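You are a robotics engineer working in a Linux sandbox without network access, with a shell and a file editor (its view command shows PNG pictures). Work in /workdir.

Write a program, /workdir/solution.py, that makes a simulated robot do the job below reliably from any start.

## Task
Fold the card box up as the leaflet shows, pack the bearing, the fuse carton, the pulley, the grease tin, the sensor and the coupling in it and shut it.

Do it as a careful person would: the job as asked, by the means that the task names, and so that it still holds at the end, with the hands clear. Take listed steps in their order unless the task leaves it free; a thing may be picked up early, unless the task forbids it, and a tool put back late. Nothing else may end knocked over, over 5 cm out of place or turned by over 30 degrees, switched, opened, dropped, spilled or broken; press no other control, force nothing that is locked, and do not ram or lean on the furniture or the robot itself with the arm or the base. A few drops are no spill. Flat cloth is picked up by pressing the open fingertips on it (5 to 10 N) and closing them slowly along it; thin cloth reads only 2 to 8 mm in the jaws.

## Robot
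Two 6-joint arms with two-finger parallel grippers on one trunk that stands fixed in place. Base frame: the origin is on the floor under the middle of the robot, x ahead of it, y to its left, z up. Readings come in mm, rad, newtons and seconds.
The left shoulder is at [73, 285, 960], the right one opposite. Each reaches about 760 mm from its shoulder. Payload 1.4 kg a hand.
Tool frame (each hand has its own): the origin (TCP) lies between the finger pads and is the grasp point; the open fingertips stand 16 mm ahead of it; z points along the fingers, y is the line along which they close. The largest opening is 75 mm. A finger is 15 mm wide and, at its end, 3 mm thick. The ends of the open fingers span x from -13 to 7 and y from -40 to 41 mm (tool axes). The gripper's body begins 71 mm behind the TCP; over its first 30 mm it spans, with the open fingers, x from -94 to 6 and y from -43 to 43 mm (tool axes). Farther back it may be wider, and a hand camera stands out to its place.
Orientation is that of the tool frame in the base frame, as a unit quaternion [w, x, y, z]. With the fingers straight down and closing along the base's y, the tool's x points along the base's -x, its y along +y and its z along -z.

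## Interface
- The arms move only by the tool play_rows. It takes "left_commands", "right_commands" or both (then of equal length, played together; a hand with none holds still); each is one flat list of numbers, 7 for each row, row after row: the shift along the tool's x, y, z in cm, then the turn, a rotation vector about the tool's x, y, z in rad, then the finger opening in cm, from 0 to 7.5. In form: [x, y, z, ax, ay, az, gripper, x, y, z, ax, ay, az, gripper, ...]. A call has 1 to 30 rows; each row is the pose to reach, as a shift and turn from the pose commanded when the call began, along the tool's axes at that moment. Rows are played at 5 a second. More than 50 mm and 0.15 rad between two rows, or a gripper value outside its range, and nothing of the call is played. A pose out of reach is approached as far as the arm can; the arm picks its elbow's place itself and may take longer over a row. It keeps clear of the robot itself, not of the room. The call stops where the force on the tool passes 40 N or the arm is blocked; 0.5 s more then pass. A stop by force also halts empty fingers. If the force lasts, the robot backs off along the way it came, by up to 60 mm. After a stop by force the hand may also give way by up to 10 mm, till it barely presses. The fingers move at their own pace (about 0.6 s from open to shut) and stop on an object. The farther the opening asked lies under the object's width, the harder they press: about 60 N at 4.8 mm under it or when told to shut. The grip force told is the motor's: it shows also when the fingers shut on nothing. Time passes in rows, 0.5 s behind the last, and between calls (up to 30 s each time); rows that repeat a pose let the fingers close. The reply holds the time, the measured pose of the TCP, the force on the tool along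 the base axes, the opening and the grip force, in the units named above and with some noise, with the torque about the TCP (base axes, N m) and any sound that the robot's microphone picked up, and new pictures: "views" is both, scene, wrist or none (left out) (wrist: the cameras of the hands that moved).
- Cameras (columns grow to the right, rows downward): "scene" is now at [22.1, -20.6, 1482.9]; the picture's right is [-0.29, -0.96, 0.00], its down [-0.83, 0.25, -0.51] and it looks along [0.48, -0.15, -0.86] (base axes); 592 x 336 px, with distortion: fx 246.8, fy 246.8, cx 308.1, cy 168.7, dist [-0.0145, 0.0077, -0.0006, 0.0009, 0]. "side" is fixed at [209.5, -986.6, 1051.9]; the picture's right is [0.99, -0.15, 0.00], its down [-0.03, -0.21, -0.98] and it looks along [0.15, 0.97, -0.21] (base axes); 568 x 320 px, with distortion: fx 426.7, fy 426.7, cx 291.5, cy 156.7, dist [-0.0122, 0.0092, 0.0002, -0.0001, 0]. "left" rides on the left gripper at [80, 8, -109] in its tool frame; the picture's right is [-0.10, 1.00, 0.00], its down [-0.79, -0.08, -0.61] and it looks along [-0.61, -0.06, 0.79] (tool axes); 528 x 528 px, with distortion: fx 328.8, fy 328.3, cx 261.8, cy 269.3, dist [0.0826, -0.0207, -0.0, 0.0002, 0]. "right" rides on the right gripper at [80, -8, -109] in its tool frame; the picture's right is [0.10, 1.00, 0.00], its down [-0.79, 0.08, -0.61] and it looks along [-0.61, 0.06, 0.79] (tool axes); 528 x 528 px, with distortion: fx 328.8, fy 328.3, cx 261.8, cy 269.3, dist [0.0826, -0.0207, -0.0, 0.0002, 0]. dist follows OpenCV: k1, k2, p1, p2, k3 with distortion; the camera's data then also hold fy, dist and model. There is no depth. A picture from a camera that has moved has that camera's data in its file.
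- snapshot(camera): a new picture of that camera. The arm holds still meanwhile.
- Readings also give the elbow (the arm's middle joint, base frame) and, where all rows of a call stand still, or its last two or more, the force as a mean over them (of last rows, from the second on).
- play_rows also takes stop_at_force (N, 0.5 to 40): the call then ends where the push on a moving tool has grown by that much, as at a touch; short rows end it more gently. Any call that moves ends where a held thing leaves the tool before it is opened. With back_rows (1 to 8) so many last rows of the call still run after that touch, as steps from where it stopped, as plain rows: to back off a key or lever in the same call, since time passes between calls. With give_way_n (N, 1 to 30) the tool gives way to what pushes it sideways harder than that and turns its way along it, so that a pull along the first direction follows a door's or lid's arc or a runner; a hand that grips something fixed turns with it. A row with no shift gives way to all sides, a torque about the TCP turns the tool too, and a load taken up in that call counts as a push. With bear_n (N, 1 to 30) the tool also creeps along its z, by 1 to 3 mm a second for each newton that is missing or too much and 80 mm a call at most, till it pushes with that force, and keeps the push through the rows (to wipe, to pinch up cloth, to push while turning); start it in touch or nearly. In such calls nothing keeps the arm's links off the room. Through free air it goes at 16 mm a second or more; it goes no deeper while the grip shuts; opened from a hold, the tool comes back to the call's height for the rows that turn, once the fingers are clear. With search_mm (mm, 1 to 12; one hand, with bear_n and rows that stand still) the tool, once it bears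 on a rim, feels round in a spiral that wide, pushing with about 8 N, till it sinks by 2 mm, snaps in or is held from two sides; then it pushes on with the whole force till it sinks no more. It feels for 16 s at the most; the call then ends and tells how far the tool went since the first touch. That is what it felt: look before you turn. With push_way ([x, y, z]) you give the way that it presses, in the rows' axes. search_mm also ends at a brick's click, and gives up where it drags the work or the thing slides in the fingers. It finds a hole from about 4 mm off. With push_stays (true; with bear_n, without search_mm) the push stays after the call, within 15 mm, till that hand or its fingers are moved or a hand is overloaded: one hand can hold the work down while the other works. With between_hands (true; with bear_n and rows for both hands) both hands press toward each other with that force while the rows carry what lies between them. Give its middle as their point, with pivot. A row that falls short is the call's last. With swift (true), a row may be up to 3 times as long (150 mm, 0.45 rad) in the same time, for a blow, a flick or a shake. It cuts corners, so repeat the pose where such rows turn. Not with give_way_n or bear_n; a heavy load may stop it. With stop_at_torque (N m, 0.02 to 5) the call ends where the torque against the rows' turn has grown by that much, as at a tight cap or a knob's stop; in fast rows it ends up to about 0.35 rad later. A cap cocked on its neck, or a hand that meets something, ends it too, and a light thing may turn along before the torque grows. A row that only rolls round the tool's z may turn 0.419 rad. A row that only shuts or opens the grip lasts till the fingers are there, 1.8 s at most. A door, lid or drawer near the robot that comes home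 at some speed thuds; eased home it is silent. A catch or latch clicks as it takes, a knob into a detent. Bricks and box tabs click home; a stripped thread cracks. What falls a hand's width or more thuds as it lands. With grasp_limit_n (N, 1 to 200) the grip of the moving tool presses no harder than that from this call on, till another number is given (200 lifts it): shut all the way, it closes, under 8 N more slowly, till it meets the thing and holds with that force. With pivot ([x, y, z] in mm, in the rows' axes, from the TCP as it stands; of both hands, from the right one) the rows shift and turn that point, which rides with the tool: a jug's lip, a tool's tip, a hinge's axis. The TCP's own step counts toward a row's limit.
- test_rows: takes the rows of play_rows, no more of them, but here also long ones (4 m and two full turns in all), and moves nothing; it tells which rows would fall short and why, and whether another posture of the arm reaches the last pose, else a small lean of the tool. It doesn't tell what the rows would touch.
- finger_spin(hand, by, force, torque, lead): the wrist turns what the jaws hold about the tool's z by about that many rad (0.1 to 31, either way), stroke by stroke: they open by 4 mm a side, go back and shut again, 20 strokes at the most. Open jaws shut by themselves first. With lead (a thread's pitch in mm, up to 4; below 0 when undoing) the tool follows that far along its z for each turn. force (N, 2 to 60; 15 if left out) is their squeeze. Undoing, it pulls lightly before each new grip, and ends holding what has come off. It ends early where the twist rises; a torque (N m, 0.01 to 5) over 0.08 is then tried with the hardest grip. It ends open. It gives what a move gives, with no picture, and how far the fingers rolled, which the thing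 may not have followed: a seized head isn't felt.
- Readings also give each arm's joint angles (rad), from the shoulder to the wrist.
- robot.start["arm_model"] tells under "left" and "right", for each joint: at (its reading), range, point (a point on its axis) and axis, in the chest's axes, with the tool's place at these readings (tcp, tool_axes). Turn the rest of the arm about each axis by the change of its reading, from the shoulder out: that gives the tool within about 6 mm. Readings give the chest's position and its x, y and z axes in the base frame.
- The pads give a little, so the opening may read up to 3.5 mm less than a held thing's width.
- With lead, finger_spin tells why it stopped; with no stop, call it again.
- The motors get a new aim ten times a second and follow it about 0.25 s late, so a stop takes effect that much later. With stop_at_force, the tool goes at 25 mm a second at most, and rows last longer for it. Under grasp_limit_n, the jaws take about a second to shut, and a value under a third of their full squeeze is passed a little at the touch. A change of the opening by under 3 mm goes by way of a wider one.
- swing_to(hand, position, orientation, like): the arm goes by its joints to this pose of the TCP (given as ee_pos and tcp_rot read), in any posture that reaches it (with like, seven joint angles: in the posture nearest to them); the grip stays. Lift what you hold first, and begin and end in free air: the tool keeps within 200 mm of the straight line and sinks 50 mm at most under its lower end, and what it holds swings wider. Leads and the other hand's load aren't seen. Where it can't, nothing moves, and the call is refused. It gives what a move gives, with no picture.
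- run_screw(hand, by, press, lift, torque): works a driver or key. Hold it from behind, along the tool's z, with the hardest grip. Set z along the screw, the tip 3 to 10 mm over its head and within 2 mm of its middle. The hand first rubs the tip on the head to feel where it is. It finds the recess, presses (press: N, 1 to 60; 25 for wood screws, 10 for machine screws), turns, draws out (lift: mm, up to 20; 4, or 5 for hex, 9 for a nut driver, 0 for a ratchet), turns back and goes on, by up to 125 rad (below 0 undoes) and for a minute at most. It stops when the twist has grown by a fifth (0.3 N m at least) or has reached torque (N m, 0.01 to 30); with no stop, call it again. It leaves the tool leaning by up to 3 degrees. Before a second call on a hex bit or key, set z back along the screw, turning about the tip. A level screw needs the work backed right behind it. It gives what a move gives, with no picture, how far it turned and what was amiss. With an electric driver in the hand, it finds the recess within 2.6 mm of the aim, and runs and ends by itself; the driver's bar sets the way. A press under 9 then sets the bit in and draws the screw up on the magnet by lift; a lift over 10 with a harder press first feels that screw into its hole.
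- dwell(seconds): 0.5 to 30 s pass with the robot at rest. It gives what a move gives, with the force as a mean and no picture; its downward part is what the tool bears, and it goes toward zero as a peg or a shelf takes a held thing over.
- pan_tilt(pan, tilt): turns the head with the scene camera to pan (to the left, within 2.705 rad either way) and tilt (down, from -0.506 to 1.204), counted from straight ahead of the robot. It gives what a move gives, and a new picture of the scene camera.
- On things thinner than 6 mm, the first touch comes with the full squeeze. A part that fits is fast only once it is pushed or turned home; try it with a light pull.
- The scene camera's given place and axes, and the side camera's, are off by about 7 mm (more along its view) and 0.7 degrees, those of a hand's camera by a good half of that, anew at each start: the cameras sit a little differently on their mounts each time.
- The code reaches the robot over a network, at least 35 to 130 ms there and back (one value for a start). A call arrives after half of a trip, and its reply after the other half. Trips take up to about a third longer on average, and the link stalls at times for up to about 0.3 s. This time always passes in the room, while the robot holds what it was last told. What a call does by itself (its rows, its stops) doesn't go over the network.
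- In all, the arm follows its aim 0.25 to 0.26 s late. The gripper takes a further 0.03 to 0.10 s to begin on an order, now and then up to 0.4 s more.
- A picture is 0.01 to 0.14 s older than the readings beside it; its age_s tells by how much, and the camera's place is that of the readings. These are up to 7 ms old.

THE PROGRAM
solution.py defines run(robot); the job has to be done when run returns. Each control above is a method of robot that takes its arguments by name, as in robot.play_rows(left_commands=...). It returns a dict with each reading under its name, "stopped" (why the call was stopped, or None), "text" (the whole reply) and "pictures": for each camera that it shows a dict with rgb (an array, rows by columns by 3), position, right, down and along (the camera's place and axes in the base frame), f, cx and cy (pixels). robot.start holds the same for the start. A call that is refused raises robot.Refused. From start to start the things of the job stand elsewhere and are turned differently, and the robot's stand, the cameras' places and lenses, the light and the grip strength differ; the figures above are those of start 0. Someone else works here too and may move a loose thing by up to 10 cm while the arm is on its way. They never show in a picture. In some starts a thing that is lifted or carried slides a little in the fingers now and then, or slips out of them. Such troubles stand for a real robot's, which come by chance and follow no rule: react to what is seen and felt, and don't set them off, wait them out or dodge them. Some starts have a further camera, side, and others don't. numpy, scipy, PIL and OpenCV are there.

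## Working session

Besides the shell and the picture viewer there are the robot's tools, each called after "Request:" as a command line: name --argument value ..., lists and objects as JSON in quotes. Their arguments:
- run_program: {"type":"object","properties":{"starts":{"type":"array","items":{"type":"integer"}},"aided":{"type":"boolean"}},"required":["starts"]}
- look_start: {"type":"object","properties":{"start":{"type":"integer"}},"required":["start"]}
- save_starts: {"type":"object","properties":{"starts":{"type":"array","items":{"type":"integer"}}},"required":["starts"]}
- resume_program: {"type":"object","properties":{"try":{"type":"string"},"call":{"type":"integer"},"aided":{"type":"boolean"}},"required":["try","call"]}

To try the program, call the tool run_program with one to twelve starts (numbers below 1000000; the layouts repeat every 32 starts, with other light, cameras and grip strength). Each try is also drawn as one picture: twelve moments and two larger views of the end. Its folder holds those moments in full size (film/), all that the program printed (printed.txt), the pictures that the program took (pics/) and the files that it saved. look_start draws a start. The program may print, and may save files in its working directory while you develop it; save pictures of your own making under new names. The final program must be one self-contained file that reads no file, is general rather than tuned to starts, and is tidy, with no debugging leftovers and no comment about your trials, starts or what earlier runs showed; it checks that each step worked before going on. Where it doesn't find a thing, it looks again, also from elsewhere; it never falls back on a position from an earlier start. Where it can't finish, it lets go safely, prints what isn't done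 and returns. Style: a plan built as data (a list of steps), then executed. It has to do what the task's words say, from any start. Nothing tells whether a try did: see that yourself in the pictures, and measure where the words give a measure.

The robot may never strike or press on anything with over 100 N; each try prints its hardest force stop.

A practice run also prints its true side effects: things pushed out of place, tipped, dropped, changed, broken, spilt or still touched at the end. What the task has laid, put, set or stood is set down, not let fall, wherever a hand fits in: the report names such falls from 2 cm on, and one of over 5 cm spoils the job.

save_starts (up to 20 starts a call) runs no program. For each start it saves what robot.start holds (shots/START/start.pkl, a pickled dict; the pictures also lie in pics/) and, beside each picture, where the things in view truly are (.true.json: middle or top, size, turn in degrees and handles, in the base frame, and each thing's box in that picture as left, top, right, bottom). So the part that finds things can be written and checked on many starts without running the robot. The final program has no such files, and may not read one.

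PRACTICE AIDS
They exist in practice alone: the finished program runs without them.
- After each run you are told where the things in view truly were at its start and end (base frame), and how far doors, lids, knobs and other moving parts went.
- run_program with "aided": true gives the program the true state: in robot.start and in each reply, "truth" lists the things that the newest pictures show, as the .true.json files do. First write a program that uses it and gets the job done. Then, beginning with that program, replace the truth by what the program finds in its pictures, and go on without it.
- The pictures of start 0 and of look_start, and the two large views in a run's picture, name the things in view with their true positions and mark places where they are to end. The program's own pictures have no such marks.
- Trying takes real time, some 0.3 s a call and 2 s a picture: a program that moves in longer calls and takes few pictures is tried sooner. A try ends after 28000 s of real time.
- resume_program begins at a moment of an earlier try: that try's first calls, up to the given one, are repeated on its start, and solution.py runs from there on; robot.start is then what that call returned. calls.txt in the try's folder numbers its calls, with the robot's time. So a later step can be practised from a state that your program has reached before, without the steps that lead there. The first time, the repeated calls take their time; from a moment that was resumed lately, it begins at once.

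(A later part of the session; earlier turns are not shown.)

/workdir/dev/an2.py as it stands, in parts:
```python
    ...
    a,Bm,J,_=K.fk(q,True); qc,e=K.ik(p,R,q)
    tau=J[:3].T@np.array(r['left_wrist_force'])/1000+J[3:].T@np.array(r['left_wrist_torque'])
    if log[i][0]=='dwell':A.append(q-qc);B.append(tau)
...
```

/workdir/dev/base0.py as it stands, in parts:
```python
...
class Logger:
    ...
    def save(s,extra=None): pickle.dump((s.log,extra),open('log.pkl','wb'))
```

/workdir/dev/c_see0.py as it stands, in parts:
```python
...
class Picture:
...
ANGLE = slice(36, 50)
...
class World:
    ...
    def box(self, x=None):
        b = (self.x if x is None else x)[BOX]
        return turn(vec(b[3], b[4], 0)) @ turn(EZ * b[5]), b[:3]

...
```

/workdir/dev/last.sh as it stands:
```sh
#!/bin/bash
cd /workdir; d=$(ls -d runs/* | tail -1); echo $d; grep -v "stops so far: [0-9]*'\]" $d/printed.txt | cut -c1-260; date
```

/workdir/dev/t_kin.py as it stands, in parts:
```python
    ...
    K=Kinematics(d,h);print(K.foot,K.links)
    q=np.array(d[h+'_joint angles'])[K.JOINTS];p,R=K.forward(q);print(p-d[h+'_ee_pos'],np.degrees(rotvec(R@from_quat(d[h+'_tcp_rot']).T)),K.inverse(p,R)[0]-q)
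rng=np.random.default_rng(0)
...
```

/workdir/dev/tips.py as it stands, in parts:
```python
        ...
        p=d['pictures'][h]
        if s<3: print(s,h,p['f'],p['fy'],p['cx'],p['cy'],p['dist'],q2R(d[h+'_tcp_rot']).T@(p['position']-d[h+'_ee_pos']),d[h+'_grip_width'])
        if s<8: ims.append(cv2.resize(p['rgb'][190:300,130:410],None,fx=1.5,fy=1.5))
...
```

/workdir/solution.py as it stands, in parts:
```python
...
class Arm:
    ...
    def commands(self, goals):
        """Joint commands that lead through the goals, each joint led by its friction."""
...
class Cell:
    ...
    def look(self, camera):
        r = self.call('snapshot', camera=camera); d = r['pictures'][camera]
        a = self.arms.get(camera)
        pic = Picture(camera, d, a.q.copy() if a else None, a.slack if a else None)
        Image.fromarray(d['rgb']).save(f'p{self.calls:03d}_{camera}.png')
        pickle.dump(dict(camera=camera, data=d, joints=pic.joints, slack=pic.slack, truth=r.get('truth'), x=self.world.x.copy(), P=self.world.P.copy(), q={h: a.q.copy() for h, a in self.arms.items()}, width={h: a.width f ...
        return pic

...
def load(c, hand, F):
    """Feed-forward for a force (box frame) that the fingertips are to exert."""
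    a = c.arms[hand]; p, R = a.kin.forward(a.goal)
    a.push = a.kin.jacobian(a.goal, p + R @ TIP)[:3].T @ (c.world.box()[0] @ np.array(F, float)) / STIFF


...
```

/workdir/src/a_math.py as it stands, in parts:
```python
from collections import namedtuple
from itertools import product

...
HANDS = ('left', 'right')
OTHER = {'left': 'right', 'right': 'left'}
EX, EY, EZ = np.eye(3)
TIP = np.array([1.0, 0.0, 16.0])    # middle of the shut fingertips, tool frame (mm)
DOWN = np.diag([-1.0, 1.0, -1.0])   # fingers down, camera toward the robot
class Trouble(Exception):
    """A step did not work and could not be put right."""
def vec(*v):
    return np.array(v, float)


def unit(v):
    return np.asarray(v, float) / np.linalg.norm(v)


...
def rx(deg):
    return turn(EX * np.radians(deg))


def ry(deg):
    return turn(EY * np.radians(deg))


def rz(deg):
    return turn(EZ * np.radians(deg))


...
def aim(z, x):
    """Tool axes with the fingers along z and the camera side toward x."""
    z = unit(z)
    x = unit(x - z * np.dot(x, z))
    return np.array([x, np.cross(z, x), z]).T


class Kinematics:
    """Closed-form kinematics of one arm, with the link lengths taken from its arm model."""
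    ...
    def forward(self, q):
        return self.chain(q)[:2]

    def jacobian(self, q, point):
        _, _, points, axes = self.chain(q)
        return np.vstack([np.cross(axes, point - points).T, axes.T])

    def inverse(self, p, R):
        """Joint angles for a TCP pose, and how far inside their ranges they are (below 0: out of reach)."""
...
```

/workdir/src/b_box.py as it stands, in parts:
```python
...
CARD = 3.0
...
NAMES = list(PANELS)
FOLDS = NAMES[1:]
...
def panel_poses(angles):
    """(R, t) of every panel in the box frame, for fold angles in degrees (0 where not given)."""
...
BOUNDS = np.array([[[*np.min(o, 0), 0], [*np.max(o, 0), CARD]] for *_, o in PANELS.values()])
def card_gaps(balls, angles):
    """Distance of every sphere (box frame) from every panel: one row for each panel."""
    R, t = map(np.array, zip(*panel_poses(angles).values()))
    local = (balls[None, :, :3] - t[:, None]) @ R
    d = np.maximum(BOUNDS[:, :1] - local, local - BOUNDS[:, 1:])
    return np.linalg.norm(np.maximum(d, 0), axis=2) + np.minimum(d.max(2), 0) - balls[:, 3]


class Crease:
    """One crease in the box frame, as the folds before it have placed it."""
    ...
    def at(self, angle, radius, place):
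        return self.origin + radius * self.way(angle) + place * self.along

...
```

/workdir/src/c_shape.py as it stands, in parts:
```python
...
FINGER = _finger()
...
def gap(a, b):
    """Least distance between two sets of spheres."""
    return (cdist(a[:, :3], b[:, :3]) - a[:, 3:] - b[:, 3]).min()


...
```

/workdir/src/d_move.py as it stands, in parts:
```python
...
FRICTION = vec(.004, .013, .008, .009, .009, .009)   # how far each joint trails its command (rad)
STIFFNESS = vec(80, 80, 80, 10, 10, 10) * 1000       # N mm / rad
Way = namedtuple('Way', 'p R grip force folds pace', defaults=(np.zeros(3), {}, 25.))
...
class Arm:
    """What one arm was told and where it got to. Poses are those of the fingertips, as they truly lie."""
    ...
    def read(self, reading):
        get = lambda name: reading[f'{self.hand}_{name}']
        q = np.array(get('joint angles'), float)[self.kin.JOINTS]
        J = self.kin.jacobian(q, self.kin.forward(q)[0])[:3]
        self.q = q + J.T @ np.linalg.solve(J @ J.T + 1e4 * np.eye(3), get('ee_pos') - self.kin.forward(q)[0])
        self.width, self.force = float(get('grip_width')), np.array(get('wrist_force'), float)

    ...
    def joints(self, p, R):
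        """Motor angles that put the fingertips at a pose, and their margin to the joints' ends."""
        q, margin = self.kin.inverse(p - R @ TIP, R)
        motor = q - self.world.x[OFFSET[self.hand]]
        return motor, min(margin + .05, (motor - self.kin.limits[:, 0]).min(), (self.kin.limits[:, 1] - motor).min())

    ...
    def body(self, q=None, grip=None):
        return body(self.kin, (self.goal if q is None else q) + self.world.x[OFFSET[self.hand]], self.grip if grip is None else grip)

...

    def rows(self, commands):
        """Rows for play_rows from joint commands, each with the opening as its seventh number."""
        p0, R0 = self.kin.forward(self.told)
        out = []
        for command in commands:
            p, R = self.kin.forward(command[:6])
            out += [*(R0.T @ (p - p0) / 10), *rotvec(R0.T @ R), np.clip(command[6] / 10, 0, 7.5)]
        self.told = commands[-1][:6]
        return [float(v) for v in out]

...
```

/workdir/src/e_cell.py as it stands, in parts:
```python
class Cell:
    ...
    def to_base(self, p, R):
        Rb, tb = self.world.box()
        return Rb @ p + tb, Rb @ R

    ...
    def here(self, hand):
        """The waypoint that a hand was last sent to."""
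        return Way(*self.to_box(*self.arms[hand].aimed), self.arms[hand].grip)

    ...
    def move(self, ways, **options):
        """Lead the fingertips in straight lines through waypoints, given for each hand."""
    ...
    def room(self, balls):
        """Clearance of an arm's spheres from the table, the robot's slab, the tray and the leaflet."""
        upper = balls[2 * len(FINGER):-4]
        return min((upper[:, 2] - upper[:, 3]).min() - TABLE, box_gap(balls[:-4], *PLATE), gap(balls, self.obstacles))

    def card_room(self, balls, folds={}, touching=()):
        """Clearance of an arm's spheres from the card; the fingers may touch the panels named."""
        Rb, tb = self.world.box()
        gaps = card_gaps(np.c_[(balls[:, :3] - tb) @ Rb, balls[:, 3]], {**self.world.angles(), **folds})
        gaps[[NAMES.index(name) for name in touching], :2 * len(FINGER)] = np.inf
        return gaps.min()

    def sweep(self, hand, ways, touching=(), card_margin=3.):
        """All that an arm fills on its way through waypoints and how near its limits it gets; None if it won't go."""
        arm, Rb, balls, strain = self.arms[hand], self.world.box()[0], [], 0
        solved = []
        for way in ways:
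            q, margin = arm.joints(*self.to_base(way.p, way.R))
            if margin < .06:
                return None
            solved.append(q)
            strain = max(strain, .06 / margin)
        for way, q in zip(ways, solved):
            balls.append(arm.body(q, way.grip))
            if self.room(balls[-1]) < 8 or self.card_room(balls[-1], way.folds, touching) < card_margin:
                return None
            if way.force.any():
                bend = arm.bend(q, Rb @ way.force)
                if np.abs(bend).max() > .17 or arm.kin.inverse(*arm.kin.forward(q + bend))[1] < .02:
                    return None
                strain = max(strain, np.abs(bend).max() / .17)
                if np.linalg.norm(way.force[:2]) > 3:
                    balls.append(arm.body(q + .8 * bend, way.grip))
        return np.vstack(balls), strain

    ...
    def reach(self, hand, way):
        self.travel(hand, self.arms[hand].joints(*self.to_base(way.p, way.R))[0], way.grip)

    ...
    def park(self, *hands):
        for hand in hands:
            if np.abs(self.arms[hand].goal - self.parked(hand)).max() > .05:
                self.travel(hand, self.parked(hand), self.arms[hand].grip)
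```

```bash
cd /workdir; cat > src/g_fold.py <<'EOF'


# ---------------------------------------------------------------------------------------------
# Folding. Every fold is one hand's stroke while the other hand holds the base down.
# ---------------------------------------------------------------------------------------------
Stroke = namedtuple('Stroke', 'cost hand ways touching')
SPRING = 23.0       # degrees that a crease springs back
MOMENT = 1.5        # N mm that it takes to fold a crease, for each mm of its length
CREASE_LENGTH = {'side': 146, 'ear': 43, 'front': 186, 'top': 179, 'inner': 179, 'back': 184, 'lid': 176, 'wing': 132, 'tuck': 165}
NO_FORCE = np.zeros(3)


def moment(fold):
    return MOMENT * CREASE_LENGTH[fold.split('_')[0]]


def leaning(toward, lean, camera):
    """Tool axes with the wrist leaning that many degrees toward a level direction."""
    return aim(-(unit(toward) * np.sin(np.radians(lean)) + EZ * np.cos(np.radians(lean))), camera)


def finger_balls(p, R, grip):
    finger = FINGER + [0, grip / 2, 0, 0]
    both = np.vstack([finger, finger * [1, -1, 1, 1]])
    return np.c_[(both[:, :3] - TIP) @ R.T + p, both[:, 3]]


def extent(R, direction):
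    """How far the shut fingertips reach from their middle in a direction."""
    ends = finger_balls(np.zeros(3), R, 0)[np.tile(FINGER[:, 2] > 12, 2)]
    return (ends[:, :3] @ direction + ends[:, 3]).max()


class Folder:
    def __init__(self, cell):
        self.cell, self.world = cell, cell.world
        self.holder, self.holding = None, None

    def hold_options(self, hand, weight):
        cell = self.cell
        Rb, tb = self.world.box()
        outward = Rb.T @ unit((tb - cell.arms[hand].kin.foot) * [1, 1, 0])
        heading = np.degrees(np.arctan2(outward[1], outward[0]))
        options = []
        for x, y, tilt, lean, roll in product((-56, -28, 0, 28, 56), (-44, -22, 0, 22, 44), (0, 12, 24, 34, -10),
                                              (0, -14, 14), (0, -45, 45, -90, 90)):
            R = rz(heading) @ ry(-tilt) @ rx(lean) @ rz(roll) @ DOWN
            cost = np.hypot(x, y) / 150 + abs(tilt - 6) / 30 + abs(lean) / 30 + abs(roll) / 250
            options.append((cost, len(options), Way(vec(x, y, CARD + extent(R, -EZ)), R, 0., -weight * EZ)))
        return [way for *_, way in sorted(options)]

    def steady(self, hold, ways):
        """Whether the base stays flat on the table under the held and the working force."""
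        for way in ways:
            down = -hold.force[2] - way.force[2]
            centre = (-hold.force[2] * hold.p[:2] - way.force[2] * way.p[:2] + way.force[:2] * way.p[2]) / down
            if (np.abs(centre) > (76, 62)).any():
                return False
        return True

    def choose(self, strokes, weight, what):
        """The best stroke that can be made, with a hold for the other hand (none for a weight of 0)."""
        cell, workable, swept = self.cell, [], {}
        for stroke in sorted(strokes, key=lambda s: s.cost):
            result = cell.sweep(stroke.hand, stroke.ways, stroke.touching)
            if result:
                workable.append((stroke.cost + result[1] + .4 * (stroke.hand == self.holder), len(workable), stroke, result[0]))
            if len(workable) >= 16:
                break
        if workable and not weight:
            return min(workable)[2], None
        holds = {hand: self.hold_options(hand, weight) for hand in HANDS}
        for margin, (*_, stroke, balls) in product((22, 10), sorted(workable)):
            hand = OTHER[stroke.hand]
            kept = [self.holding._replace(force=-weight * EZ)] if hand == self.holder else []
            for hold in kept + holds[hand]:
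                if not self.steady(hold, stroke.ways):
                    continue
                if id(hold) not in swept or hold in kept[:0]:
                    swept[id(hold)] = hold, cell.sweep(hand, [hold], ['base'])
                result = swept[id(hold)][1]
                if result and gap(result[0], balls) > margin \
                        and all(cell.card_room(result[0], way.folds, ['base']) > 9 for way in stroke.ways):
                    return stroke, hold
        raise Trouble(f'no way to {what} from here')

    def hold(self, hand, way):
        """Press the base down with one hand's shut fingers."""
        cell = self.cell
        if hand == self.holder and way.p is self.holding.p:
            if way.force[2] != self.holding.force[2]:
                cell.move({hand: [way]})
        else:
            self.let_go()
            above = way._replace(p=way.p + 25 * EZ, force=NO_FORCE)
            if gap(cell.arms[OTHER[hand]].body(), cell.sweep(hand, [above], ['base'], -99)[0]) < 50:
                cell.park(OTHER[hand])
            cell.reach(hand, above)
            cell.move({hand: [above._replace(p=way.p + 5 * EZ, pace=10), above._replace(p=way.p, pace=3), way._replace(force=-2 * EZ), way]})
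        self.holder, self.holding = hand, way

    def let_go(self):
        if self.holder:
            hand, way, self.holder = self.holder, self.holding._replace(force=NO_FORCE), None
            self.cell.move({hand: [way, way._replace(p=way.p + 4 * EZ, force=EZ), way._replace(p=way.p + 30 * EZ, pace=13)]})

    def begin(self, strokes, weight, what):
        """Choose among the strokes, take the hold, and bring the working hand to the first waypoint."""
        stroke, hold = self.choose(strokes, weight, what)
        if hold:
            self.hold(OTHER[stroke.hand], hold)
        else:
            self.let_go()
            self.cell.park(OTHER[stroke.hand])
        self.cell.reach(stroke.hand, stroke.ways[0])
        return stroke

    def work(self, hand, ways):
        """Move the working hand; the holding one leans against its push."""
        plan = {hand: ways}
        if self.holder:
            plan[self.holder] = [self.holding._replace(force=self.holding.force - .45 * way.force * [1, 1, 0]) for way in ways]
        self.cell.move(plan)

    def pry(self, fold, radius, places, end, squeeze, touching):
        """Lift a panel that lies flat: a finger's pad presses on its free edge and takes it up by friction."""
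        crease, opening, strokes = Crease(fold, self.world.angles()), 50., []
        for hand, place, flip, tilt in product(HANDS, places, (1, -1), (0, -10, 10, -20, 20, -30, 30)):
            R = leaning(crease.out, 6.5, flip * crease.along) @ ry(tilt)
            shift = R[:, 1] * -np.sign(R[:, 1] @ crease.out) * opening / 2 + EZ * (5 * abs(np.sin(np.radians(tilt))) - CARD / 2)

            def way(angle, beyond, height, push, lift, pace=8.):
                return Way(crease.at(angle, radius + beyond, place) + shift + height * EZ, R, opening,
                           lift * EZ - push * crease.out, {fold: angle}, pace)

            ways = [way(0, 12, 30, 0, 0), way(0, 10, 6, 0, 0, 12), way(0, 8, 0, 0, -5), way(0, 0, 0, 2, -5), way(0, 0, 0, squeeze, -5),
                    way(0, 0, 0, squeeze, -2), way(0, 0, .5, squeeze, 0)]
            ways += [way(a * end, 0, 0, squeeze * min(1, 1.35 - .6 * a), min(.5 + 3 * a, 1.5), 5)
                     for a in (.06, .12, .2, .3, .42, .55, .7, .85, 1)]
            ways += [way(end, 0, 0, 1, 0), way(end * .7, 22, 0, 0, 0, 12)._replace(folds={fold: end - SPRING})]
            strokes.append(Stroke(abs(tilt) / 30 + abs(place - places[0]) / 100, hand, ways, touching))
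        _, hand, ways, _ = self.begin(strokes, 20, f'lift the {fold}')
        self.work(hand, ways[1:5])
        self.work(hand, ways[5:-2])
        slipped = (ways[-3].p - self.cell.at(hand)[0]) @ crease.out > 18
        self.note('pried', hand, ways[-3])
        if slipped:
            self.work(hand, [self.cell.here(hand)._replace(p=self.cell.at(hand)[0] + 25 * EZ)])
        else:
            self.work(hand, ways[-2:])
        return not slipped

    def reached(self, hand, fold):
        """The angle to which the fingers, as they stand, have pushed a panel."""
        balls, angles = finger_balls(*self.cell.at(hand), self.cell.arms[hand].grip), self.world.angles()
        angle = Crease(fold, angles).angle(self.cell.at(hand)[0]) % 360 + 25
        for _ in range(40):
            clear = card_gaps(balls, {**angles, fold: angle})[NAMES.index(fold)].min()
            if clear < .1:
                break
            angle -= min(clear, 5)
        return angle

    def push(self, fold, end, radius, places, touching, exact=True):
        """Push a panel round its crease from behind with the shut fingertips."""
        crease, start, strokes = Crease(fold, self.world.angles()), self.world.angles()[fold], []
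        level = abs(crease.axis[2]) < .5
        behind = crease.out if level else -crease.way(.5 * (start + end) + 90) * [1, 1, 0]
        first = max(start - 14, 6) if level else start - 14
        for hand, place, lean, swing, roll in product(HANDS, places, (35, 25, 45) if level else (20, 8),
                                                      (0, -30, 30, -55, 55), range(0, 360, 45)):
            R = leaning(rz(swing) @ behind, lean, rz(roll) @ behind)

            def way(angle, share=1., R=R, place=place):
                ahead = crease.way(angle + 90)
                p = crease.at(angle, radius, place) - ahead * (CARD / 2 + extent(R, ahead))
                p[2] = max(p[2], 4 + extent(R, -EZ))
                return Way(p, R, 0., ahead * share * moment(fold) / radius, {fold: max(angle, start)}, 9.)

            arc = [way(a, np.clip((a - start + 8) / SPRING, 0, .9)) for a in np.linspace(first, end - 7, 2 + int((end - first) / 14))]
            entry = arc[0].p + (crease.out * 28 if level else -crease.way(first + 90) * 6)
            back = way(end - SPRING - 16, 0)._replace(folds={fold: end - SPRING})
            ways = [arc[0]._replace(p=entry + 40 * EZ, force=NO_FORCE), arc[0]._replace(p=entry, force=NO_FORCE, pace=15), *arc,
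                    way(end), back, back._replace(p=back.p + 40 * EZ + 10 * unit(behind), pace=20)]
            cost = abs(lean - (35 if level else 20)) / 40 + abs(swing) / 80 + abs(place - places[0]) / 100 + .3 * (roll % 180 != 90)
            strokes.append((Stroke(cost, hand, ways, touching), way))
        stroke = self.begin([s for s, _ in strokes], 16 if level else 10, f'fold the {fold}')
        way, hand, aimed = next(w for s, w in strokes if s is stroke), stroke.hand, end - 7
        self.work(hand, stroke.ways[1:-3])
        for _ in range(4 if exact else 1):
            short = end - self.reached(hand, fold)
            self.note(f'short {short:.1f}', hand, way(aimed, .9))
            if short < 1.5:
                break
            aimed += min(short, 12)
            self.work(hand, [way(aimed, .9)])
        self.note(f'reached {self.reached(hand, fold):.1f}', hand, way(aimed, .9))
        self.work(hand, stroke.ways[-2:])

    def note(self, *what):
        pass
EOF
cat > dev/x_dev.py <<'EOF'


import pickle, os, sys, time
from PIL import Image
np.set_printoptions(precision=1, suppress=True, linewidth=200)
TRUTH = {'side_r': 'right side', 'side_l': 'left side', 'ear_fr': 'right front ear', 'ear_fl': 'left front ear', 'ear_br': 'right back ear', 'ear_bl': 'left back ear', 'front': 'front wall', 'top': 'wall top', 'inner': 'inner wall', 'back': 'back wall', 'lid': 'lid', 'wing_r': 'right lid wing', 'wing_l': 'left lid wing', 'tuck': 'tuck flap'}
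SHORT = {'card box ' + v: k for k, v in TRUTH.items()}


class Dev(Cell):
    calls = 0; truth = []; bias = None

    def call(self, name, **kw):
        r = super().call(name, **kw); self.calls += 1
        extra = [l for l in r['text'].split('\n') if not l.startswith(('time_s', 'left_', 'right_', 'chest', 'head pan', 'taken', 'stops so')) and 'joints allow' not in l]
        if extra: print('   !!', self.calls, extra)
        self.truth = r.get('truth', [])
        if 'time_s' in r: self.time = r['time_s']
        return r

    def true_box(self):
        b = [t for t in self.truth if t['name'] == 'card box']
        return b and vec(*b[0]['centre'][:2], np.radians(b[0]['yaw'])).tolist()

    def oracle(self):
        for t in self.truth:
            if t['name'] in SHORT: self.world.x[ANGLE.start + FOLDS.index(SHORT[t['name']])] = np.radians(t['now'])
        b = self.true_box()
        if b:
            if self.bias is None: self.bias = self.world.x[[30, 31, 35]] - b
            self.world.x[[30, 31, 35]] = self.bias + b

    def told(self):
        out = {SHORT.get(t['name'], t['name']): round(t['now']) for t in self.truth if 'now' in t and abs(t['now']) > 1.5}
        b = [t for t in self.truth if t['name'] == 'card box']
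        return str(out).replace("'", '') + (f" box {[int(v) for v in b[0]['centre']]} {b[0]['yaw']:.0f} {b[0]['tilt']}" if b else '')

    def mark(self, name='', folder=None):
        print('MARK', self.calls, name, 't', self.time, self.told())
        keep = dict(calls=self.calls, x=self.world.x.copy(), P=self.world.P.copy(), kin={h: self.world.kin[h].__dict__ for h in HANDS}, bias=self.bias, obstacles=self.obstacles,
                    arms={h: {k: v for k, v in a.__dict__.items() if k not in ('world', 'kin')} for h, a in self.arms.items()},
                    hold=folder and (folder.holder, folder.holding and tuple(folder.holding)))
        pickle.dump(keep, open(f'state_{self.calls}.pkl', 'wb'))

    @classmethod
    def resume(cls, robot, path):
        d = pickle.load(open(path, 'rb')); c = cls.__new__(cls); c.robot = robot; c.reply = robot.start; c.heard = ''
        kin = {}
        for h in HANDS: kin[h] = Kinematics.__new__(Kinematics); kin[h].__dict__.update(d['kin'][h])
        c.world = World(kin); c.world.x, c.world.P = d['x'], d['P']; c.calls = d['calls']; c.arms = {}; c.bias = d.get('bias')
        c.obstacles = d.get('obstacles', np.array([[0, 0, -1e4, 1.]])); c.truth = robot.start.get('truth', []); c.time = 0
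        for h in HANDS:
            a = c.arms[h] = Arm.__new__(Arm); a.__dict__.update(d['arms'][h]); a.world = c.world; a.kin = kin[h]
        f = DevFolder(c)
        if d.get('hold') and d['hold'][0]: f.holder, f.holding = d['hold'][0], Way(*d['hold'][1])
        return c, f

    def look(self, camera):
        r = self.call('snapshot', camera=camera); d = r['pictures'][camera]
        a = self.arms.get(camera)
        pic = Picture(camera, d, a.q.copy() if a else None, a.slack if a else None)
        Image.fromarray(d['rgb']).save(f'p{self.calls:03d}_{camera}.png')
        pickle.dump(dict(camera=camera, data=d, joints=pic.joints, slack=pic.slack, truth=r.get('truth'), x=self.world.x.copy(), P=self.world.P.copy(), q={h: a.q.copy() for h, a in self.arms.items()}, width={h: a.width for h, a in self.arms.items()}, kin={h: self.world.kin[h].__dict__ for h in HANDS}), open(f'p{self.calls:03d}_{camera}.pkl', 'wb'))
        return pic


def felt(c, hand):
    a = c.arms[hand]; p, R = a.kin.forward(a.q); J = a.kin.jacobian(a.q, p + R @ TIP)[:3]
    return c.world.box()[0].T @ np.linalg.lstsq(J.T / STIFFNESS[:, None] / FRICTION[:, None], (a.told - a.q - a.lead) / FRICTION, rcond=None)[0]


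class DevFolder(Folder):
    def note(self, what, hand, way):
        c = self.cell; print(f' {c.calls} {what} {hand} at', c.at(hand)[0], 'err', c.at(hand)[0] - way.p, 'felt', felt(c, hand), c.told())

    def choose(self, strokes, weight, what):
        t = time.time(); s, h = super().choose(strokes, weight, what)
        print(f'> {what}: {s.hand} cost {s.cost:.2f} p', s.ways[2].p, 'z', s.ways[2].R[:, 2] * 100, 'x', s.ways[2].R[:, 0] * 100, *(('hold', h.p, h.R[:, 2] * 100, h.R[:, 0] * 100) if h else ()), f'{time.time() - t:.1f}s')
        return s, h
EOF
cat > dev/mk.sh <<'EOF'
#!/bin/bash
cd /workdir; cat > /tmp/run_now.py; cat src/a_math.py src/b_box.py src/c_shape.py dev/c_see0.py src/d_move.py src/e_cell.py src/g_fold.py dev/x_dev.py /tmp/run_now.py > solution.py; python3 -m py_compile solution.py
EOF
cat > dev/fake.py <<'EOF'
"""Dry run of solution.py on a robot that follows its commands."""
import sys, os, re, pickle, runpy, numpy as np, time
os.makedirs('/tmp/dry', exist_ok=True); os.chdir('/tmp/dry')
G = runpy.run_path('/workdir/solution.py'); globals().update({k: v for k, v in G.items() if not k.startswith('__')})
st = pickle.load(open(f'/workdir/shots/{sys.argv[1]}/start.pkl', 'rb'))
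class Fake:
    start = st; t = 0
    def reply(self):
        c = Fake.cell; r = dict(time_s=round(self.t, 1), text='time_s', stopped=None, pictures=st['pictures'], truth=[])
        for h, a in c.arms.items():
            q = np.zeros(7); q[a.kin.JOINTS] = a.goal
            r.update({h + '_joint angles': q, h + '_ee_pos': a.kin.forward(a.goal)[0], h + '_grip_width': a.grip, h + '_wrist_force': np.zeros(3), h + '_grasp_force': 0})
        return r
    def play_rows(self, **kw):
        rows = [np.reshape(v, (-1, 7)) for k, v in kw.items() if k.endswith('commands')]; self.t += .2 * len(rows[0]) + .65; return self.reply()
    def __getattr__(self, n): return lambda **kw: self.reply()
D = G['Dev']; call = D.call
def spy(self, n, **kw): Fake.cell = self; return call(self, n, **kw)
D.call = spy
F = G['Folder']
if hasattr(F, 'push'):
    pry, push = F.pry, F.push
    def setang(self, fold, a): self.world.x[ANGLE.start + FOLDS.index(fold)] = np.radians(a)
    def pry2(self, fold, r, pl, end, *a, **k): o = pry(self, fold, r, pl, end, *a, **k); setang(self, fold, end - 23); return o
    def push2(self, fold, end, *a, **k): push(self, fold, end, *a, **k); setang(self, fold, end - 23)
    F.pry, F.push = pry2, push2
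t = time.time(); G['run'](Fake()); print('cpu', time.time() - t)
EOF
dev/mk.sh <<'EOF'
def run(robot):
    c, f = Dev.resume(robot, '/workdir/runs/006_start30/state_25.pkl')
    c.look('scene'); c.oracle()
    for s in 'lr':
        name = 'side_' + s
        for k in range(2):
            ok = f.pry(name, 49, (0, -30, 30), 44, 11, [name]); c.oracle(); print(ok, c.told())
            if c.world.angles()[name] > 12: break
        f.push(name, 85, 42, (0, -30, 30), [name]); c.oracle(); print(c.told())
        f.push(name, 108, 42, (0, -30, 30), [name]); c.oracle(); c.look('left' if s == 'l' else 'right'); c.mark(name, f)
    for name, place in (('ear_br', 113), ('ear_fr', 113), ('ear_fl', -113), ('ear_bl', -113)):
        f.push(name, 102, 42, (place * 22 / 113,), [name]); c.oracle(); print(c.told())
    f.let_go(); c.park(*HANDS); c.look('scene'); c.mark('ears', f)
EOF
python3 dev/fake.py 30
```

```text
Traceback (most recent call last):
  File "/workdir/dev/fake.py", line 27, in <module>
    t = time.time(); G['run'](Fake()); print('cpu', time.time() - t)
                     ~~~~~~~~^^^^^^^^
  File "/workdir/solution.py", line 998, in run
    ok = f.pry(name, 49, (0, -30, 30), 44, 11, [name]); c.oracle(); print(ok, c.told())
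  File "/workdir/dev/fake.py", line 24, in pry2
    def pry2(self, fold, r, pl, end, *a, **k): o = pry(self, fold, r, pl, end, *a, **k); setang(self, fold, end - 23); return o
                                                   ~~~^^^^^^^^^^^^^^^^^^^^^^^^^^^^^^^^^
  File "/workdir/solution.py", line 853, in pry
    _, hand, ways, _ = self.begin(strokes, 20, f'lift the {fold}')
                       ~~~~~~~~~~^^^^^^^^^^^^^^^^^^^^^^^^^^^^^^^^^
  File "/workdir/solution.py", line 820, in begin
    stroke, hold = self.choose(strokes, weight, what)
                   ~~~~~~~~~~~^^^^^^^^^^^^^^^^^^^^^^^
  File "/workdir/solution.py", line 989, in choose
    t = time.time(); s, h = super().choose(strokes, weight, what)
                            ~~~~~~~~~~~~~~^^^^^^^^^^^^^^^^^^^^^^^
  File "/workdir/solution.py", line 796, in choose
    raise Trouble(f'no way to {what} from here')
<run_path>.Trouble: no way to lift the side_l from here
```

```bash
cd /workdir; sed -i 's/np.abs(bend).max() > .17/np.abs(bend).max() > .26/; s#np.abs(bend).max() / .17#np.abs(bend).max() / .2#' src/e_cell.py
cat >> dev/x_dev.py <<'EOF'

    def why(self, strokes):
        from collections import Counter
        c = self.cell; n = Counter()
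        for s in strokes:
            arm = c.arms[s.hand]; r = 'ok'
            for i, way in enumerate(s.ways):
                q, m = arm.joints(*c.to_base(way.p, way.R))
                if m < .06: r = 'ik'; break
            if r == 'ok':
              for i, way in enumerate(s.ways):
                q, m = arm.joints(*c.to_base(way.p, way.R)); b = arm.body(q, way.grip); Rb, tb = c.world.box()
                if c.room(b) < 8: r = f'room{i}'; break
                if c.card_room(b, way.folds, s.touching) < 3:
                    g = card_gaps(np.c_[(b[:, :3] - tb) @ Rb, b[:, 3]], {**c.world.angles(), **way.folds}); g[[NAMES.index(x) for x in s.touching], :2 * len(FINGER)] = np.inf
                    r = f'card{i}:' + NAMES[g.min(1).argmin()] + (':finger' if g.min(0).argmin() < 2 * len(FINGER) else ':body'); break
                bend = arm.bend(q, Rb @ way.force)
                if np.abs(bend).max() > .26: r = f'bend{i}'; break
                if arm.kin.inverse(*arm.kin.forward(q + bend))[1] < .02: r = f'bentik{i}'; break
            n[s.hand[0] + ' ' + r] += 1
        print(dict(n))
EOF
python3 - <<'EOF'
s=open('dev/x_dev.py').read()
s=s.replace("        t = time.time(); s, h = super().choose(strokes, weight, what)\n","        t = time.time()\n        try: s, h = super().choose(strokes, weight, what)\n        except Trouble: self.why(strokes); raise\n")
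open('dev/x_dev.py','w').write(s)
EOF
sed -i "s/44, 11, \[name\]/44, 11, [name, 'base']/" /tmp/run_now.py; cp /tmp/run_now.py /tmp/r.py; dev/mk.sh < /tmp/r.py;  python3 dev/fake.py 30 2>&1 | grep -v '^ *\(File\|~\|\^\)' | cut -c1-400
```

```text
> lift the side_l: left cost 0.00 p [-123.7    0.     2.8] z [ 11.3   0.  -99.4] x [   0. -100.    0.] hold [28.   0.   3.8] [-15.5  13.8 -97.8] [  4.7 -98.8 -14.7] 1.4s
 31 pried left at [-102.8   -0.8   36.9] err [-0.9 -0.8  0. ] felt [ 8.2 -0.   1.5] {}
True {}
> fold the side_l: left cost 0.00 p [-133.8    0.     5.1] z [ 57.4  -0.  -81.9] x [  -0. -100.   -0.] hold [0.  0.  3.8] [-15.5  13.8 -97.8] [  4.7 -98.8 -14.7] 0.8s
 38 short 7.3 left at [-104.2    0.    41.6] err [-0.2  0.  -0.2] felt [ 4.6 -0.   1. ] {}
 39 short 0.2 left at [-98.9   0.   42.8] err [-0.4  0.  -0.3] felt [ 4.7 -0.   0.4] {}
 39 reached 84.8 left at [-98.9   0.   42.8] err [-0.4  0.  -0.3] felt [ 4.7 -0.   0.4] {}
{}
> fold the side_l: left cost 0.00 p [-123.1    0.    29.6] z [ 57.4  -0.  -81.9] x [  -0. -100.   -0.] hold [0.  0.  3.8] [-15.5  13.8 -97.8] [  4.7 -98.8 -14.7] 0.8s
 42 short 7.6 left at [-87.    0.1  42.9] err [-0.6  0.1 -0.4] felt [ 4.6 -0.  -0.9] {}
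 43 short -0.1 left at [-81.3   0.1  41.8] err [-0.6  0.1 -0.4] felt [ 4.4 -0.  -1.5] {}
 43 reached 108.1 left at [-81.3   0.1  41.8] err [-0.6  0.1 -0.4] felt [ 4.4 -0.  -1.5] {}
MARK 45 side_l t 41.1 {}
> lift the side_r: right cost 0.00 p [123.7   0.    2.8] z [-11.3   0.  -99.4] x [   0. -100.    0.] hold [-28.    0.    3.8] [ 10.8  17.7 -97.8] [ 24.3 -95.9 -14.7] 1.4s
 52 pried right at [103.1  -0.4  36.8] err [ 1.2 -0.4 -0.1] felt [-8.2 -0.   1.5] {}
True {}
> fold the side_r: right cost 0.00 p [133.8   0.    5.1] z [-57.4  -0.  -81.9] x [  -0. -100.    0.] hold [0.  0.  3.9] [ 10.8  17.7 -97.8] [-51.  -83.5 -20.8] 0.8s
 59 short 8.1 right at [104.8  -0.5  41.3] err [ 0.8 -0.5 -0.5] felt [-4.6 -0.   1. ] {}
 60 short -0.1 right at [98.7 -0.5 42.6] err [ 0.8 -0.5 -0.5] felt [-4.7 -0.   0.3] {}
 60 reached 85.1 right at [98.7 -0.5 42.6] err [ 0.8 -0.5 -0.5] felt [-4.7 -0.   0.3] {}
{}
> fold the side_r: right cost 0.00 p [123.1   0.   29.6] z [-57.4  -0.  -81.9] x [  -0. -100.    0.] hold [0. 0. 3.] [   0.    0. -100.] [ 23.5 -97.2   0. ] 0.8s
 66 short 7.4 right at [86.9  0.4 42.9] err [ 0.5  0.4 -0.4] felt [-4.6 -0.  -0.9] {}
 67 short -0.1 right at [81.3  0.4 41.8] err [ 0.5  0.4 -0.4] felt [-4.4 -0.  -1.5] {}
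 67 reached 108.1 right at [81.3  0.4 41.8] err [ 0.5  0.4 -0.4] felt [-4.4 -0.  -1.5] {}
MARK 69 side_r t 92.0 {}
{'l ik': 80, 'r ik': 74, 'r card1:side_r:finger': 4, 'r card3:back:finger': 1, 'r card4:back:finger': 1}
Traceback (most recent call last):
<run_path>.Trouble: no way to fold the ear_br from here
```

```bash
cd /workdir; python3 - <<'EOF'
s=open('src/g_fold.py').read()
a=s.index("        crease, start, strokes = Crease(fold, self.world.angles()), self.world.angles()[fold], []"); b=s.index("        way, hand, aimed = next")
s=s[:a]+'''        angles = self.world.angles()
        crease, start = Crease(fold, angles), angles[fold]
        level = abs(crease.axis[2]) < .5
        behind = unit((crease.out if level else -crease.way(.5 * (start + end) + 90)) * [1, 1, 0])
        first = max(start - 14, 6) if level else start - 14
        leans = product((35, 25, 45), (0, -30, 30, -55, 55)) if level else [(0, 0), *product((14, 28), range(-135, 181, 45))]
        arc = np.linspace(first, end - 7, 2 + int((end - first) / 14))
        stands = {}

        def way(R, place, angle, share):
            ahead = crease.way(angle + 90)
            p = crease.at(angle, radius, place) - ahead * (CARD / 2 + extent(R, ahead))
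            if not level or angle > 70:
                p -= ahead * max(0, overlap(finger_balls(p, R, 0), fold, {**angles, fold: angle}))
            p[2] = max(p[2], 4 + extent(R, -EZ))
            return Way(p, R, 0., ahead * share * moment(fold) / radius, {fold: max(angle, start)}, 9.)

        def ways(R, place):
            out = [way(R, place, a, np.clip((a - start + 8) / SPRING, 0, .9)) for a in arc]
            entry = out[0]._replace(p=out[0].p + (crease.out * 28 if level else -crease.way(first + 90) * 6), force=NO_FORCE, pace=15)
            back = way(R, place, end - SPRING - 16, 0)._replace(folds={fold: end - SPRING})
            return [entry._replace(p=entry.p + 40 * EZ), entry, *out, way(R, place, end, 1), back,
                    back._replace(p=back.p + 40 * EZ + 10 * behind, pace=20)]

        strokes = []
        for hand, place, (lean, swing), roll in product(HANDS, places, leans, range(0, 360, 45)):
            R = leaning(rz(swing) @ behind, lean, rz(roll) @ behind)
            cost = abs(place - places[0]) / 100 + .3 * (roll % 180 != 90) \\
                + (abs(lean - 35) / 40 + abs(swing) / 80 if level else np.linalg.norm(R[:, 2] - leaning(behind, 14, behind)[:, 2]))
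            strokes.append(Stroke(cost, hand, partial(ways, R, place), touching, partial(way, R, place)))
        stroke = self.begin(strokes, 20 if level else 12, f'fold the {fold}')
        way, hand, aimed = stroke.detail, stroke.hand, end - 7
'''+s[s.index("        self.work(hand, stroke.ways[1:-3])"):]
s=s.replace("Stroke = namedtuple('Stroke', 'cost hand ways touching')","Stroke = namedtuple('Stroke', 'cost hand ways touching detail', defaults=(None,))")
s=s.replace('''            result = cell.sweep(stroke.hand, stroke.ways, stroke.touching)
''','''            stroke = stroke._replace(ways=stroke.ways()) if callable(stroke.ways) else stroke
            result = cell.sweep(stroke.hand, stroke.ways, stroke.touching)
''')
s=s.replace('''class Folder:''','''def overlap(balls, panel, angles):
    """How far spheres that lie over a panel reach past its outer face."""
    R, t = panel_poses(angles)[panel]
    local, (low, high) = (balls[:, :3] - t) @ R, BOUNDS[NAMES.index(panel)]
    over = ((local[:, :2] > low[:2] - balls[:, 3:] / 2) & (local[:, :2] < high[:2] + balls[:, 3:] / 2)).all(1)
    return (local[over, 2] + balls[over, 3]).max(initial=-50)


class Folder:''')
s=s.replace("(76, 62)","(82, 68)").replace(" or hold in kept[:0]","").replace("        stands = {}\n","")
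s=s.replace("_, hand, ways, _ = self.begin(","_, hand, ways, *_ = self.begin(")
a=s.index("        balls, angles = finger_balls(*self.cell.at(hand)"); b=s.index("    def push(")
s=s[:a]+'''        balls, angles = finger_balls(*self.cell.at(hand), self.cell.arms[hand].grip), self.world.angles()
        angle = (Crease(fold, angles).angle(self.cell.at(hand)[0]) + 90) % 360 - 90
        for _ in range(8):
            angle += overlap(balls, fold, {**angles, fold: angle})
        return angle

'''+s[b:]
open('src/g_fold.py','w').write(s)
s=open('src/a_math.py').read().replace("from itertools","from functools import partial\nfrom itertools"); open('src/a_math.py','w').write(s)
s=open('dev/x_dev.py').read().replace("            arm = c.arms[s.hand]; r = 'ok'","            arm = c.arms[s.hand]; r = 'ok'; s = s._replace(ways=s.ways()) if callable(s.ways) else s"); open('dev/x_dev.py','w').write(s)
EOF
sed -i "s#(place \* 22 / 113,)#(place,)#; s/113/117/g" /tmp/r.py; dev/mk.sh < /tmp/r.py;  python3 dev/fake.py 30 2>&1 | grep -v '^ *\(File\|~\|\^\)' | cut -c1-400
```

```text
> lift the side_l: left cost 0.00 p [-123.7    0.     2.8] z [ 11.3   0.  -99.4] x [   0. -100.    0.] hold [28.   0.   3.8] [-15.5  13.8 -97.8] [  4.7 -98.8 -14.7] 1.3s
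 31 pried left at [-102.8   -0.8   36.9] err [-0.9 -0.8  0. ] felt [ 8.2 -0.   1.5] {}
True {}
> fold the side_l: left cost 0.00 p [-133.8    0.     5.1] z [ 57.4  -0.  -81.9] x [  -0. -100.   -0.] hold [28.   0.   3.8] [-15.5  13.8 -97.8] [  4.7 -98.8 -14.7] 0.8s
 34 short 7.4 left at [-104.2    0.    41.6] err [-0.2  0.  -0.2] felt [ 4.6 -0.   1. ] {}
 35 short 0.2 left at [-98.8   0.   42.8] err [-0.4  0.  -0.3] felt [ 4.7 -0.   0.4] {}
 35 reached 84.8 left at [-98.8   0.   42.8] err [-0.4  0.  -0.3] felt [ 4.7 -0.   0.4] {}
{}
> fold the side_l: left cost 0.00 p [-123.1    0.    29.6] z [ 57.4  -0.  -81.9] x [  -0. -100.   -0.] hold [28.   0.   3.8] [-15.5  13.8 -97.8] [  4.7 -98.8 -14.7] 0.9s
 38 short 7.6 left at [-87.    0.1  42.9] err [-0.6  0.1 -0.4] felt [ 4.6 -0.  -0.9] {}
 39 short -0.1 left at [-81.2   0.1  41.8] err [-0.6  0.1 -0.4] felt [ 4.4 -0.  -1.5] {}
 39 reached 108.1 left at [-81.2   0.1  41.8] err [-0.6  0.1 -0.4] felt [ 4.4 -0.  -1.5] {}
MARK 41 side_l t 31.5 {}
> lift the side_r: right cost 0.00 p [123.7   0.    2.8] z [-11.3   0.  -99.4] x [   0. -100.    0.] hold [-28.    0.    3.8] [ 10.8  17.7 -97.8] [ 24.3 -95.9 -14.7] 1.7s
 48 pried right at [103.1  -0.4  36.8] err [ 1.2 -0.4 -0.1] felt [-8.2 -0.   1.5] {}
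True {}
> fold the side_r: right cost 0.00 p [133.8   0.    5.1] z [-57.4  -0.  -81.9] x [  -0. -100.    0.] hold [-28.    0.    3.8] [ 10.8  17.7 -97.8] [ 24.3 -95.9 -14.7] 1.2s
 51 short 8.2 right at [104.8  -0.5  41.3] err [ 0.8 -0.5 -0.5] felt [-4.6 -0.   1. ] {}
 52 short -0.1 right at [98.6 -0.5 42.6] err [ 0.8 -0.5 -0.5] felt [-4.7 -0.   0.3] {}
 52 reached 85.1 right at [98.6 -0.5 42.6] err [ 0.8 -0.5 -0.5] felt [-4.7 -0.   0.3] {}
{}
> fold the side_r: right cost 0.00 p [123.1   0.   29.6] z [-57.4  -0.  -81.9] x [  -0. -100.    0.] hold [-28.    0.    3.8] [ 10.8  17.7 -97.8] [ 24.3 -95.9 -14.7] 1.2s
 55 short 7.5 right at [86.9  0.4 42.9] err [ 0.5  0.4 -0.4] felt [-4.6 -0.  -0.9] {}
 56 short -0.1 right at [81.2  0.4 41.8] err [ 0.5  0.4 -0.4] felt [-4.4 -0.  -1.5] {}
 56 reached 108.1 right at [81.2  0.4 41.8] err [ 0.5  0.4 -0.4] felt [-4.4 -0.  -1.5] {}
MARK 58 side_r t 66.5 {}
> fold the ear_br: right cost 0.54 p [118.6 110.1  24.7] z [-36.5  29.5 -88.3] x [ 68.7 -55.4 -46.9] hold [-56.  -44.    3.9] [ 10.8  17.7 -97.8] [-51.  -83.5 -20.8] 3.0s
 63 short 8.7 right at [50.6 86.  30.9] err [-0.1  1.2  0.3] felt [ 0.1 -1.4 -0. ] {}
 64 short -0.2 right at [49.1 79.8 31.1] err [-0.2  1.1  0.3] felt [ 0.3 -1.3 -0. ] {}
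 64 reached 102.2 right at [49.1 79.8 31.1] err [-0.2  1.1  0.3] felt [ 0.3 -1.3 -0. ] {}
{}
> fold the ear_fr: right cost 0.00 p [ 133.  -106.5   23.5] z [-15.2  18.8 -97. ] x [77.8 62.8 -0. ] hold [-28.   44.    3.9] [ 10.8  17.7 -97.8] [-51.  -83.5 -20.8] 1.7s
 71 short 8.4 right at [ 51.9 -76.9  30.2] err [ 0.4 -1.  -0.4] felt [ 0.1  1.4 -0. ] {}
 72 short -0.3 right at [ 51.5 -70.7  30.3] err [ 0.  -0.8 -0.3] felt [ 0.3  1.3 -0. ] {}
 72 reached 102.3 right at [ 51.5 -70.7  30.3] err [ 0.  -0.8 -0.3] felt [ 0.3  1.3 -0. ] {}
{}
> fold the ear_fl: left cost 0.00 p [-111.3 -111.9   25.4] z [ 15.2  18.8 -97. ] x [ 77.8 -62.8   0. ] hold [0.  0.  3.8] [-15.5  13.8 -97.8] [  4.7 -98.8 -14.7] 1.4s
 79 short 11.9 left at [-49.7 -88.1  30.5] err [ 0.8 -1.7 -0.2] felt [-0.1  1.4 -0. ] {}
 80 short 0.4 left at [-46.2 -83.5  30.8] err [ 1.2 -1.9 -0.2] felt [-0.4  1.3 -0. ] {}
 80 reached 101.6 left at [-46.2 -83.5  30.8] err [ 1.2 -1.9 -0.2] felt [-0.4  1.3 -0. ] {}
{}
> fold the ear_bl: left cost 0.34 p [-122.5  109.1   24.4] z [ 18.8  15.2 -97. ] x [-75.5 -60.9 -24.2] hold [  0.  -44.    3.8] [-15.5  13.8 -97.8] [ 98.7   6.8 -14.7] 2.3s
 87 short 8.3 left at [-50.6  82.4  30.7] err [0.4 0.9 0.1] felt [-0.1 -1.4 -0. ] {}
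 88 short -0.0 left at [-49.5  76.1  30.8] err [0.7 0.8 0.1] felt [-0.3 -1.3 -0. ] {}
 88 reached 102.0 left at [-49.5  76.1  30.8] err [0.7 0.8 0.1] felt [-0.3 -1.3 -0. ] {}
{}
MARK 93 ears t 148.2 {}
cpu 19.306832551956177
```

Request:
resume_program --try "006_start30" --call 25 --aided true

```text
start 30: the program crashed; ended at 75 s after 6 calls; force stops 0; side effects: spares is still touched; spares left side is still touched; picture: runs/016_start30/film.png
truly, at the start (base frame, mm): card box middle [422.0, 59.0, 741.0], turned -92.0 degrees; bearing middle [550.0, -186.0, 752.0], turned 177.0 degrees; card box inside top [424.0, 59.0, 743.0], turned -92.0 degrees; fuse carton middle [461.0, -174.0, 753.0], turned 168.0 degrees; pulley middle [539.0, -265.0, 754.0], turned 172.0 degrees; grease tin middle [450.0, -253.0, 753.0], turned -176.0 degrees; sensor middle [524.0, -344.0, 753.0], turned 175.0 degrees; coupling middle [439.0, -332.0, 755.0], turned 172.0 degrees; card box inner wall middle [265.0, 65.0, 741.0], turned to 0.0 degrees (shut 90.0, open 0.0); card box wall top middle [293.0, 64.0, 741.0], turned to -0.0 degrees (shut 90.0, open 0.0); card box front wall middle [321.0, 63.0, 741.0], turned to -0.0 degrees (shut 90.0, open 0.0); card box right front ear middle [316.0, -53.0, 741.0], turned to -0.0 degrees (shut 90.0, open 0.0); card box right side middle [418.0, -57.0, 741.0], turned to 0.0 degrees (shut 90.0, open 0.0); card box left front ear middle [323.0, 179.0, 741.0], turned to -0.0 degrees (shut 90.0, open 0.0); spares tray middle [495.0, -259.0, 746.0], turned 172.0 degrees; card box left side middle [426.0, 176.0, 741.0], turned to 0.0 degrees (shut 90.0, open 0.0)
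truly, at the end (base frame, mm): card box middle [422.0, 59.0, 741.0], turned -92.0 degrees; card box inside top [423.0, 59.0, 743.0], turned -92.0 degrees; fuse carton middle [461.0, -174.0, 753.0], turned 168.0 degrees; grease tin middle [450.0, -253.0, 753.0], turned -176.0 degrees; coupling middle [439.0, -332.0, 755.0], turned 172.0 degrees; card box left side middle [426.0, 175.0, 742.0], turned to 0.2 degrees (shut 90.0, open 0.0); card box right side middle [418.0, -57.0, 741.0], turned to 0.0 degrees (shut 90.0, open 0.0); card box left back ear middle [526.0, 172.0, 742.0], turned to 0.0 degrees (shut 90.0, open 0.0); card box front wall middle [321.0, 63.0, 741.0], turned to 0.0 degrees (shut 90.0, open 0.0); card box left front ear middle [323.0, 179.0, 742.0], turned to -0.0 degrees (shut 90.0, open 0.0); card box back wall middle [523.0, 56.0, 741.0], turned to 0.0 degrees (shut 90.0, open 0.0); card box wall top middle [293.0, 64.0, 742.0], turned to -0.0 degrees (shut 90.0, open 0.0); card box right front ear middle [315.0, -53.0, 742.0], turned to 0.0 degrees (shut 90.0, open 0.0); card box right back ear middle [519.0, -60.0, 741.0], turned to 0.0 degrees (shut 90.0, open 0.0); card box inner wall middle [265.0, 65.0, 742.0], turned to -0.0 degrees (shut 90.0, open 0.0); card box left lid wing middle [625.0, 158.0, 742.0], turned to -0.0 degrees (shut 90.0, open 0.0)
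truly, parts that move: card box inner wall turns from 90 (shut) to 0 (open) degrees: 0 at the start, 0 to 0 on the way, -0 at the end; card box wall top turns from 90 (shut) to 0 (open) degrees: -0 at the start, -0 to -0 on the way, -0 at the end; card box front wall turns from 90 (shut) to 0 (open) degrees: -0 at the start, -0 to -0 on the way, 0 at the end; card box right front ear turns from 90 (shut) to 0 (open) degrees: -0 at the start, -0 to -0 on the way, 0 at the end; card box right side turns from 90 (shut) to 0 (open) degrees: 0 at the start, 0 to 0 on the way, 0 at the end; card box left front ear turns from 90 (shut) to 0 (open) degrees: -0 at the start, -0 to -0 on the way, -0 at the end; card box left side turns from 90 (shut) to 0 (open) degrees: 0 at the start, 0 to 0.2 on the way, 0.2 at the end; card box back wall turns from 90 (shut) to 0 (open) degrees: -0 at the start, -0 to -0 on the way, 0 at the end
> lift the side_l: left cost 0.00 p [-123.7    0.     2.8] z [ 11.3   0.  -99.4] x [   0. -100.    0.] hold [28.   0.   3.8] [-15.5  13.8 -97.8] [  4.7 -98.8 -14.7] 1.5s
   !! 31 ['left hand out of reach, approached as far as the arm can: row 3 (row 3: the arm would meet the other arm; short by 4.0 mm and 0.0 rad)']
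Traceback (most recent call last):
  File "solution.py", line 1036, in run
    ok = f.pry(name, 49, (0, -30, 30), 44, 11, [name, 'base']); c.oracle(); print(ok, c.told())
  File "solution.py", line 865, in pry
    self.work(hand, ways[5:-2])
    ~~~~~~~~~^^^^^^^^^^^^^^^^^^
  File "solution.py", line 844, in work
    self.cell.move(plan)
    ~~~~~~~~~~~~~~^^^^^^
  File "solution.py", line 626, in move
    self.play(tracks, **options)
    ~~~~~~~~~^^^^^^^^^^^^^^^^^^^
  File "solution.py", line 604, in play
    raise Trouble(reply['stopped'] or 'a pose was out of reach')
<run_path>.Trouble: a pose was out of reach
```

```bash
cd /workdir; dev/last.sh; stat -c '%y %n' runs/016*/solution.py runs/016*/printed.txt solution.py
```

```text
runs/016_start30
> lift the side_l: left cost 0.00 p [-123.7    0.     2.8] z [ 11.3   0.  -99.4] x [   0. -100.    0.] hold [28.   0.   3.8] [-15.5  13.8 -97.8] [  4.7 -98.8 -14.7] 1.5s
   !! 31 ['left hand out of reach, approached as far as the arm can: row 3 (row 3: the arm would meet the other arm; short by 4.0 mm and 0.0 rad)']
Traceback (most recent call last):
  File "solution.py", line 1036, in run
    ok = f.pry(name, 49, (0, -30, 30), 44, 11, [name, 'base']); c.oracle(); print(ok, c.told())
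  File "solution.py", line 865, in pry
    self.work(hand, ways[5:-2])
    ~~~~~~~~~^^^^^^^^^^^^^^^^^^
  File "solution.py", line 844, in work
    self.cell.move(plan)
    ~~~~~~~~~~~~~~^^^^^^
  File "solution.py", line 626, in move
    self.play(tracks, **options)
    ~~~~~~~~~^^^^^^^^^^^^^^^^^^^
  File "solution.py", line 604, in play
    raise Trouble(reply['stopped'] or 'a pose was out of reach')
<run_path>.Trouble: a pose was out of reach
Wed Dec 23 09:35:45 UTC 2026
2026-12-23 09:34:33.580910845 +0000 runs/016_start30/solution.py
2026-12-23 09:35:08.545642444 +0000 runs/016_start30/printed.txt
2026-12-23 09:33:46.617578161 +0000 solution.py
```

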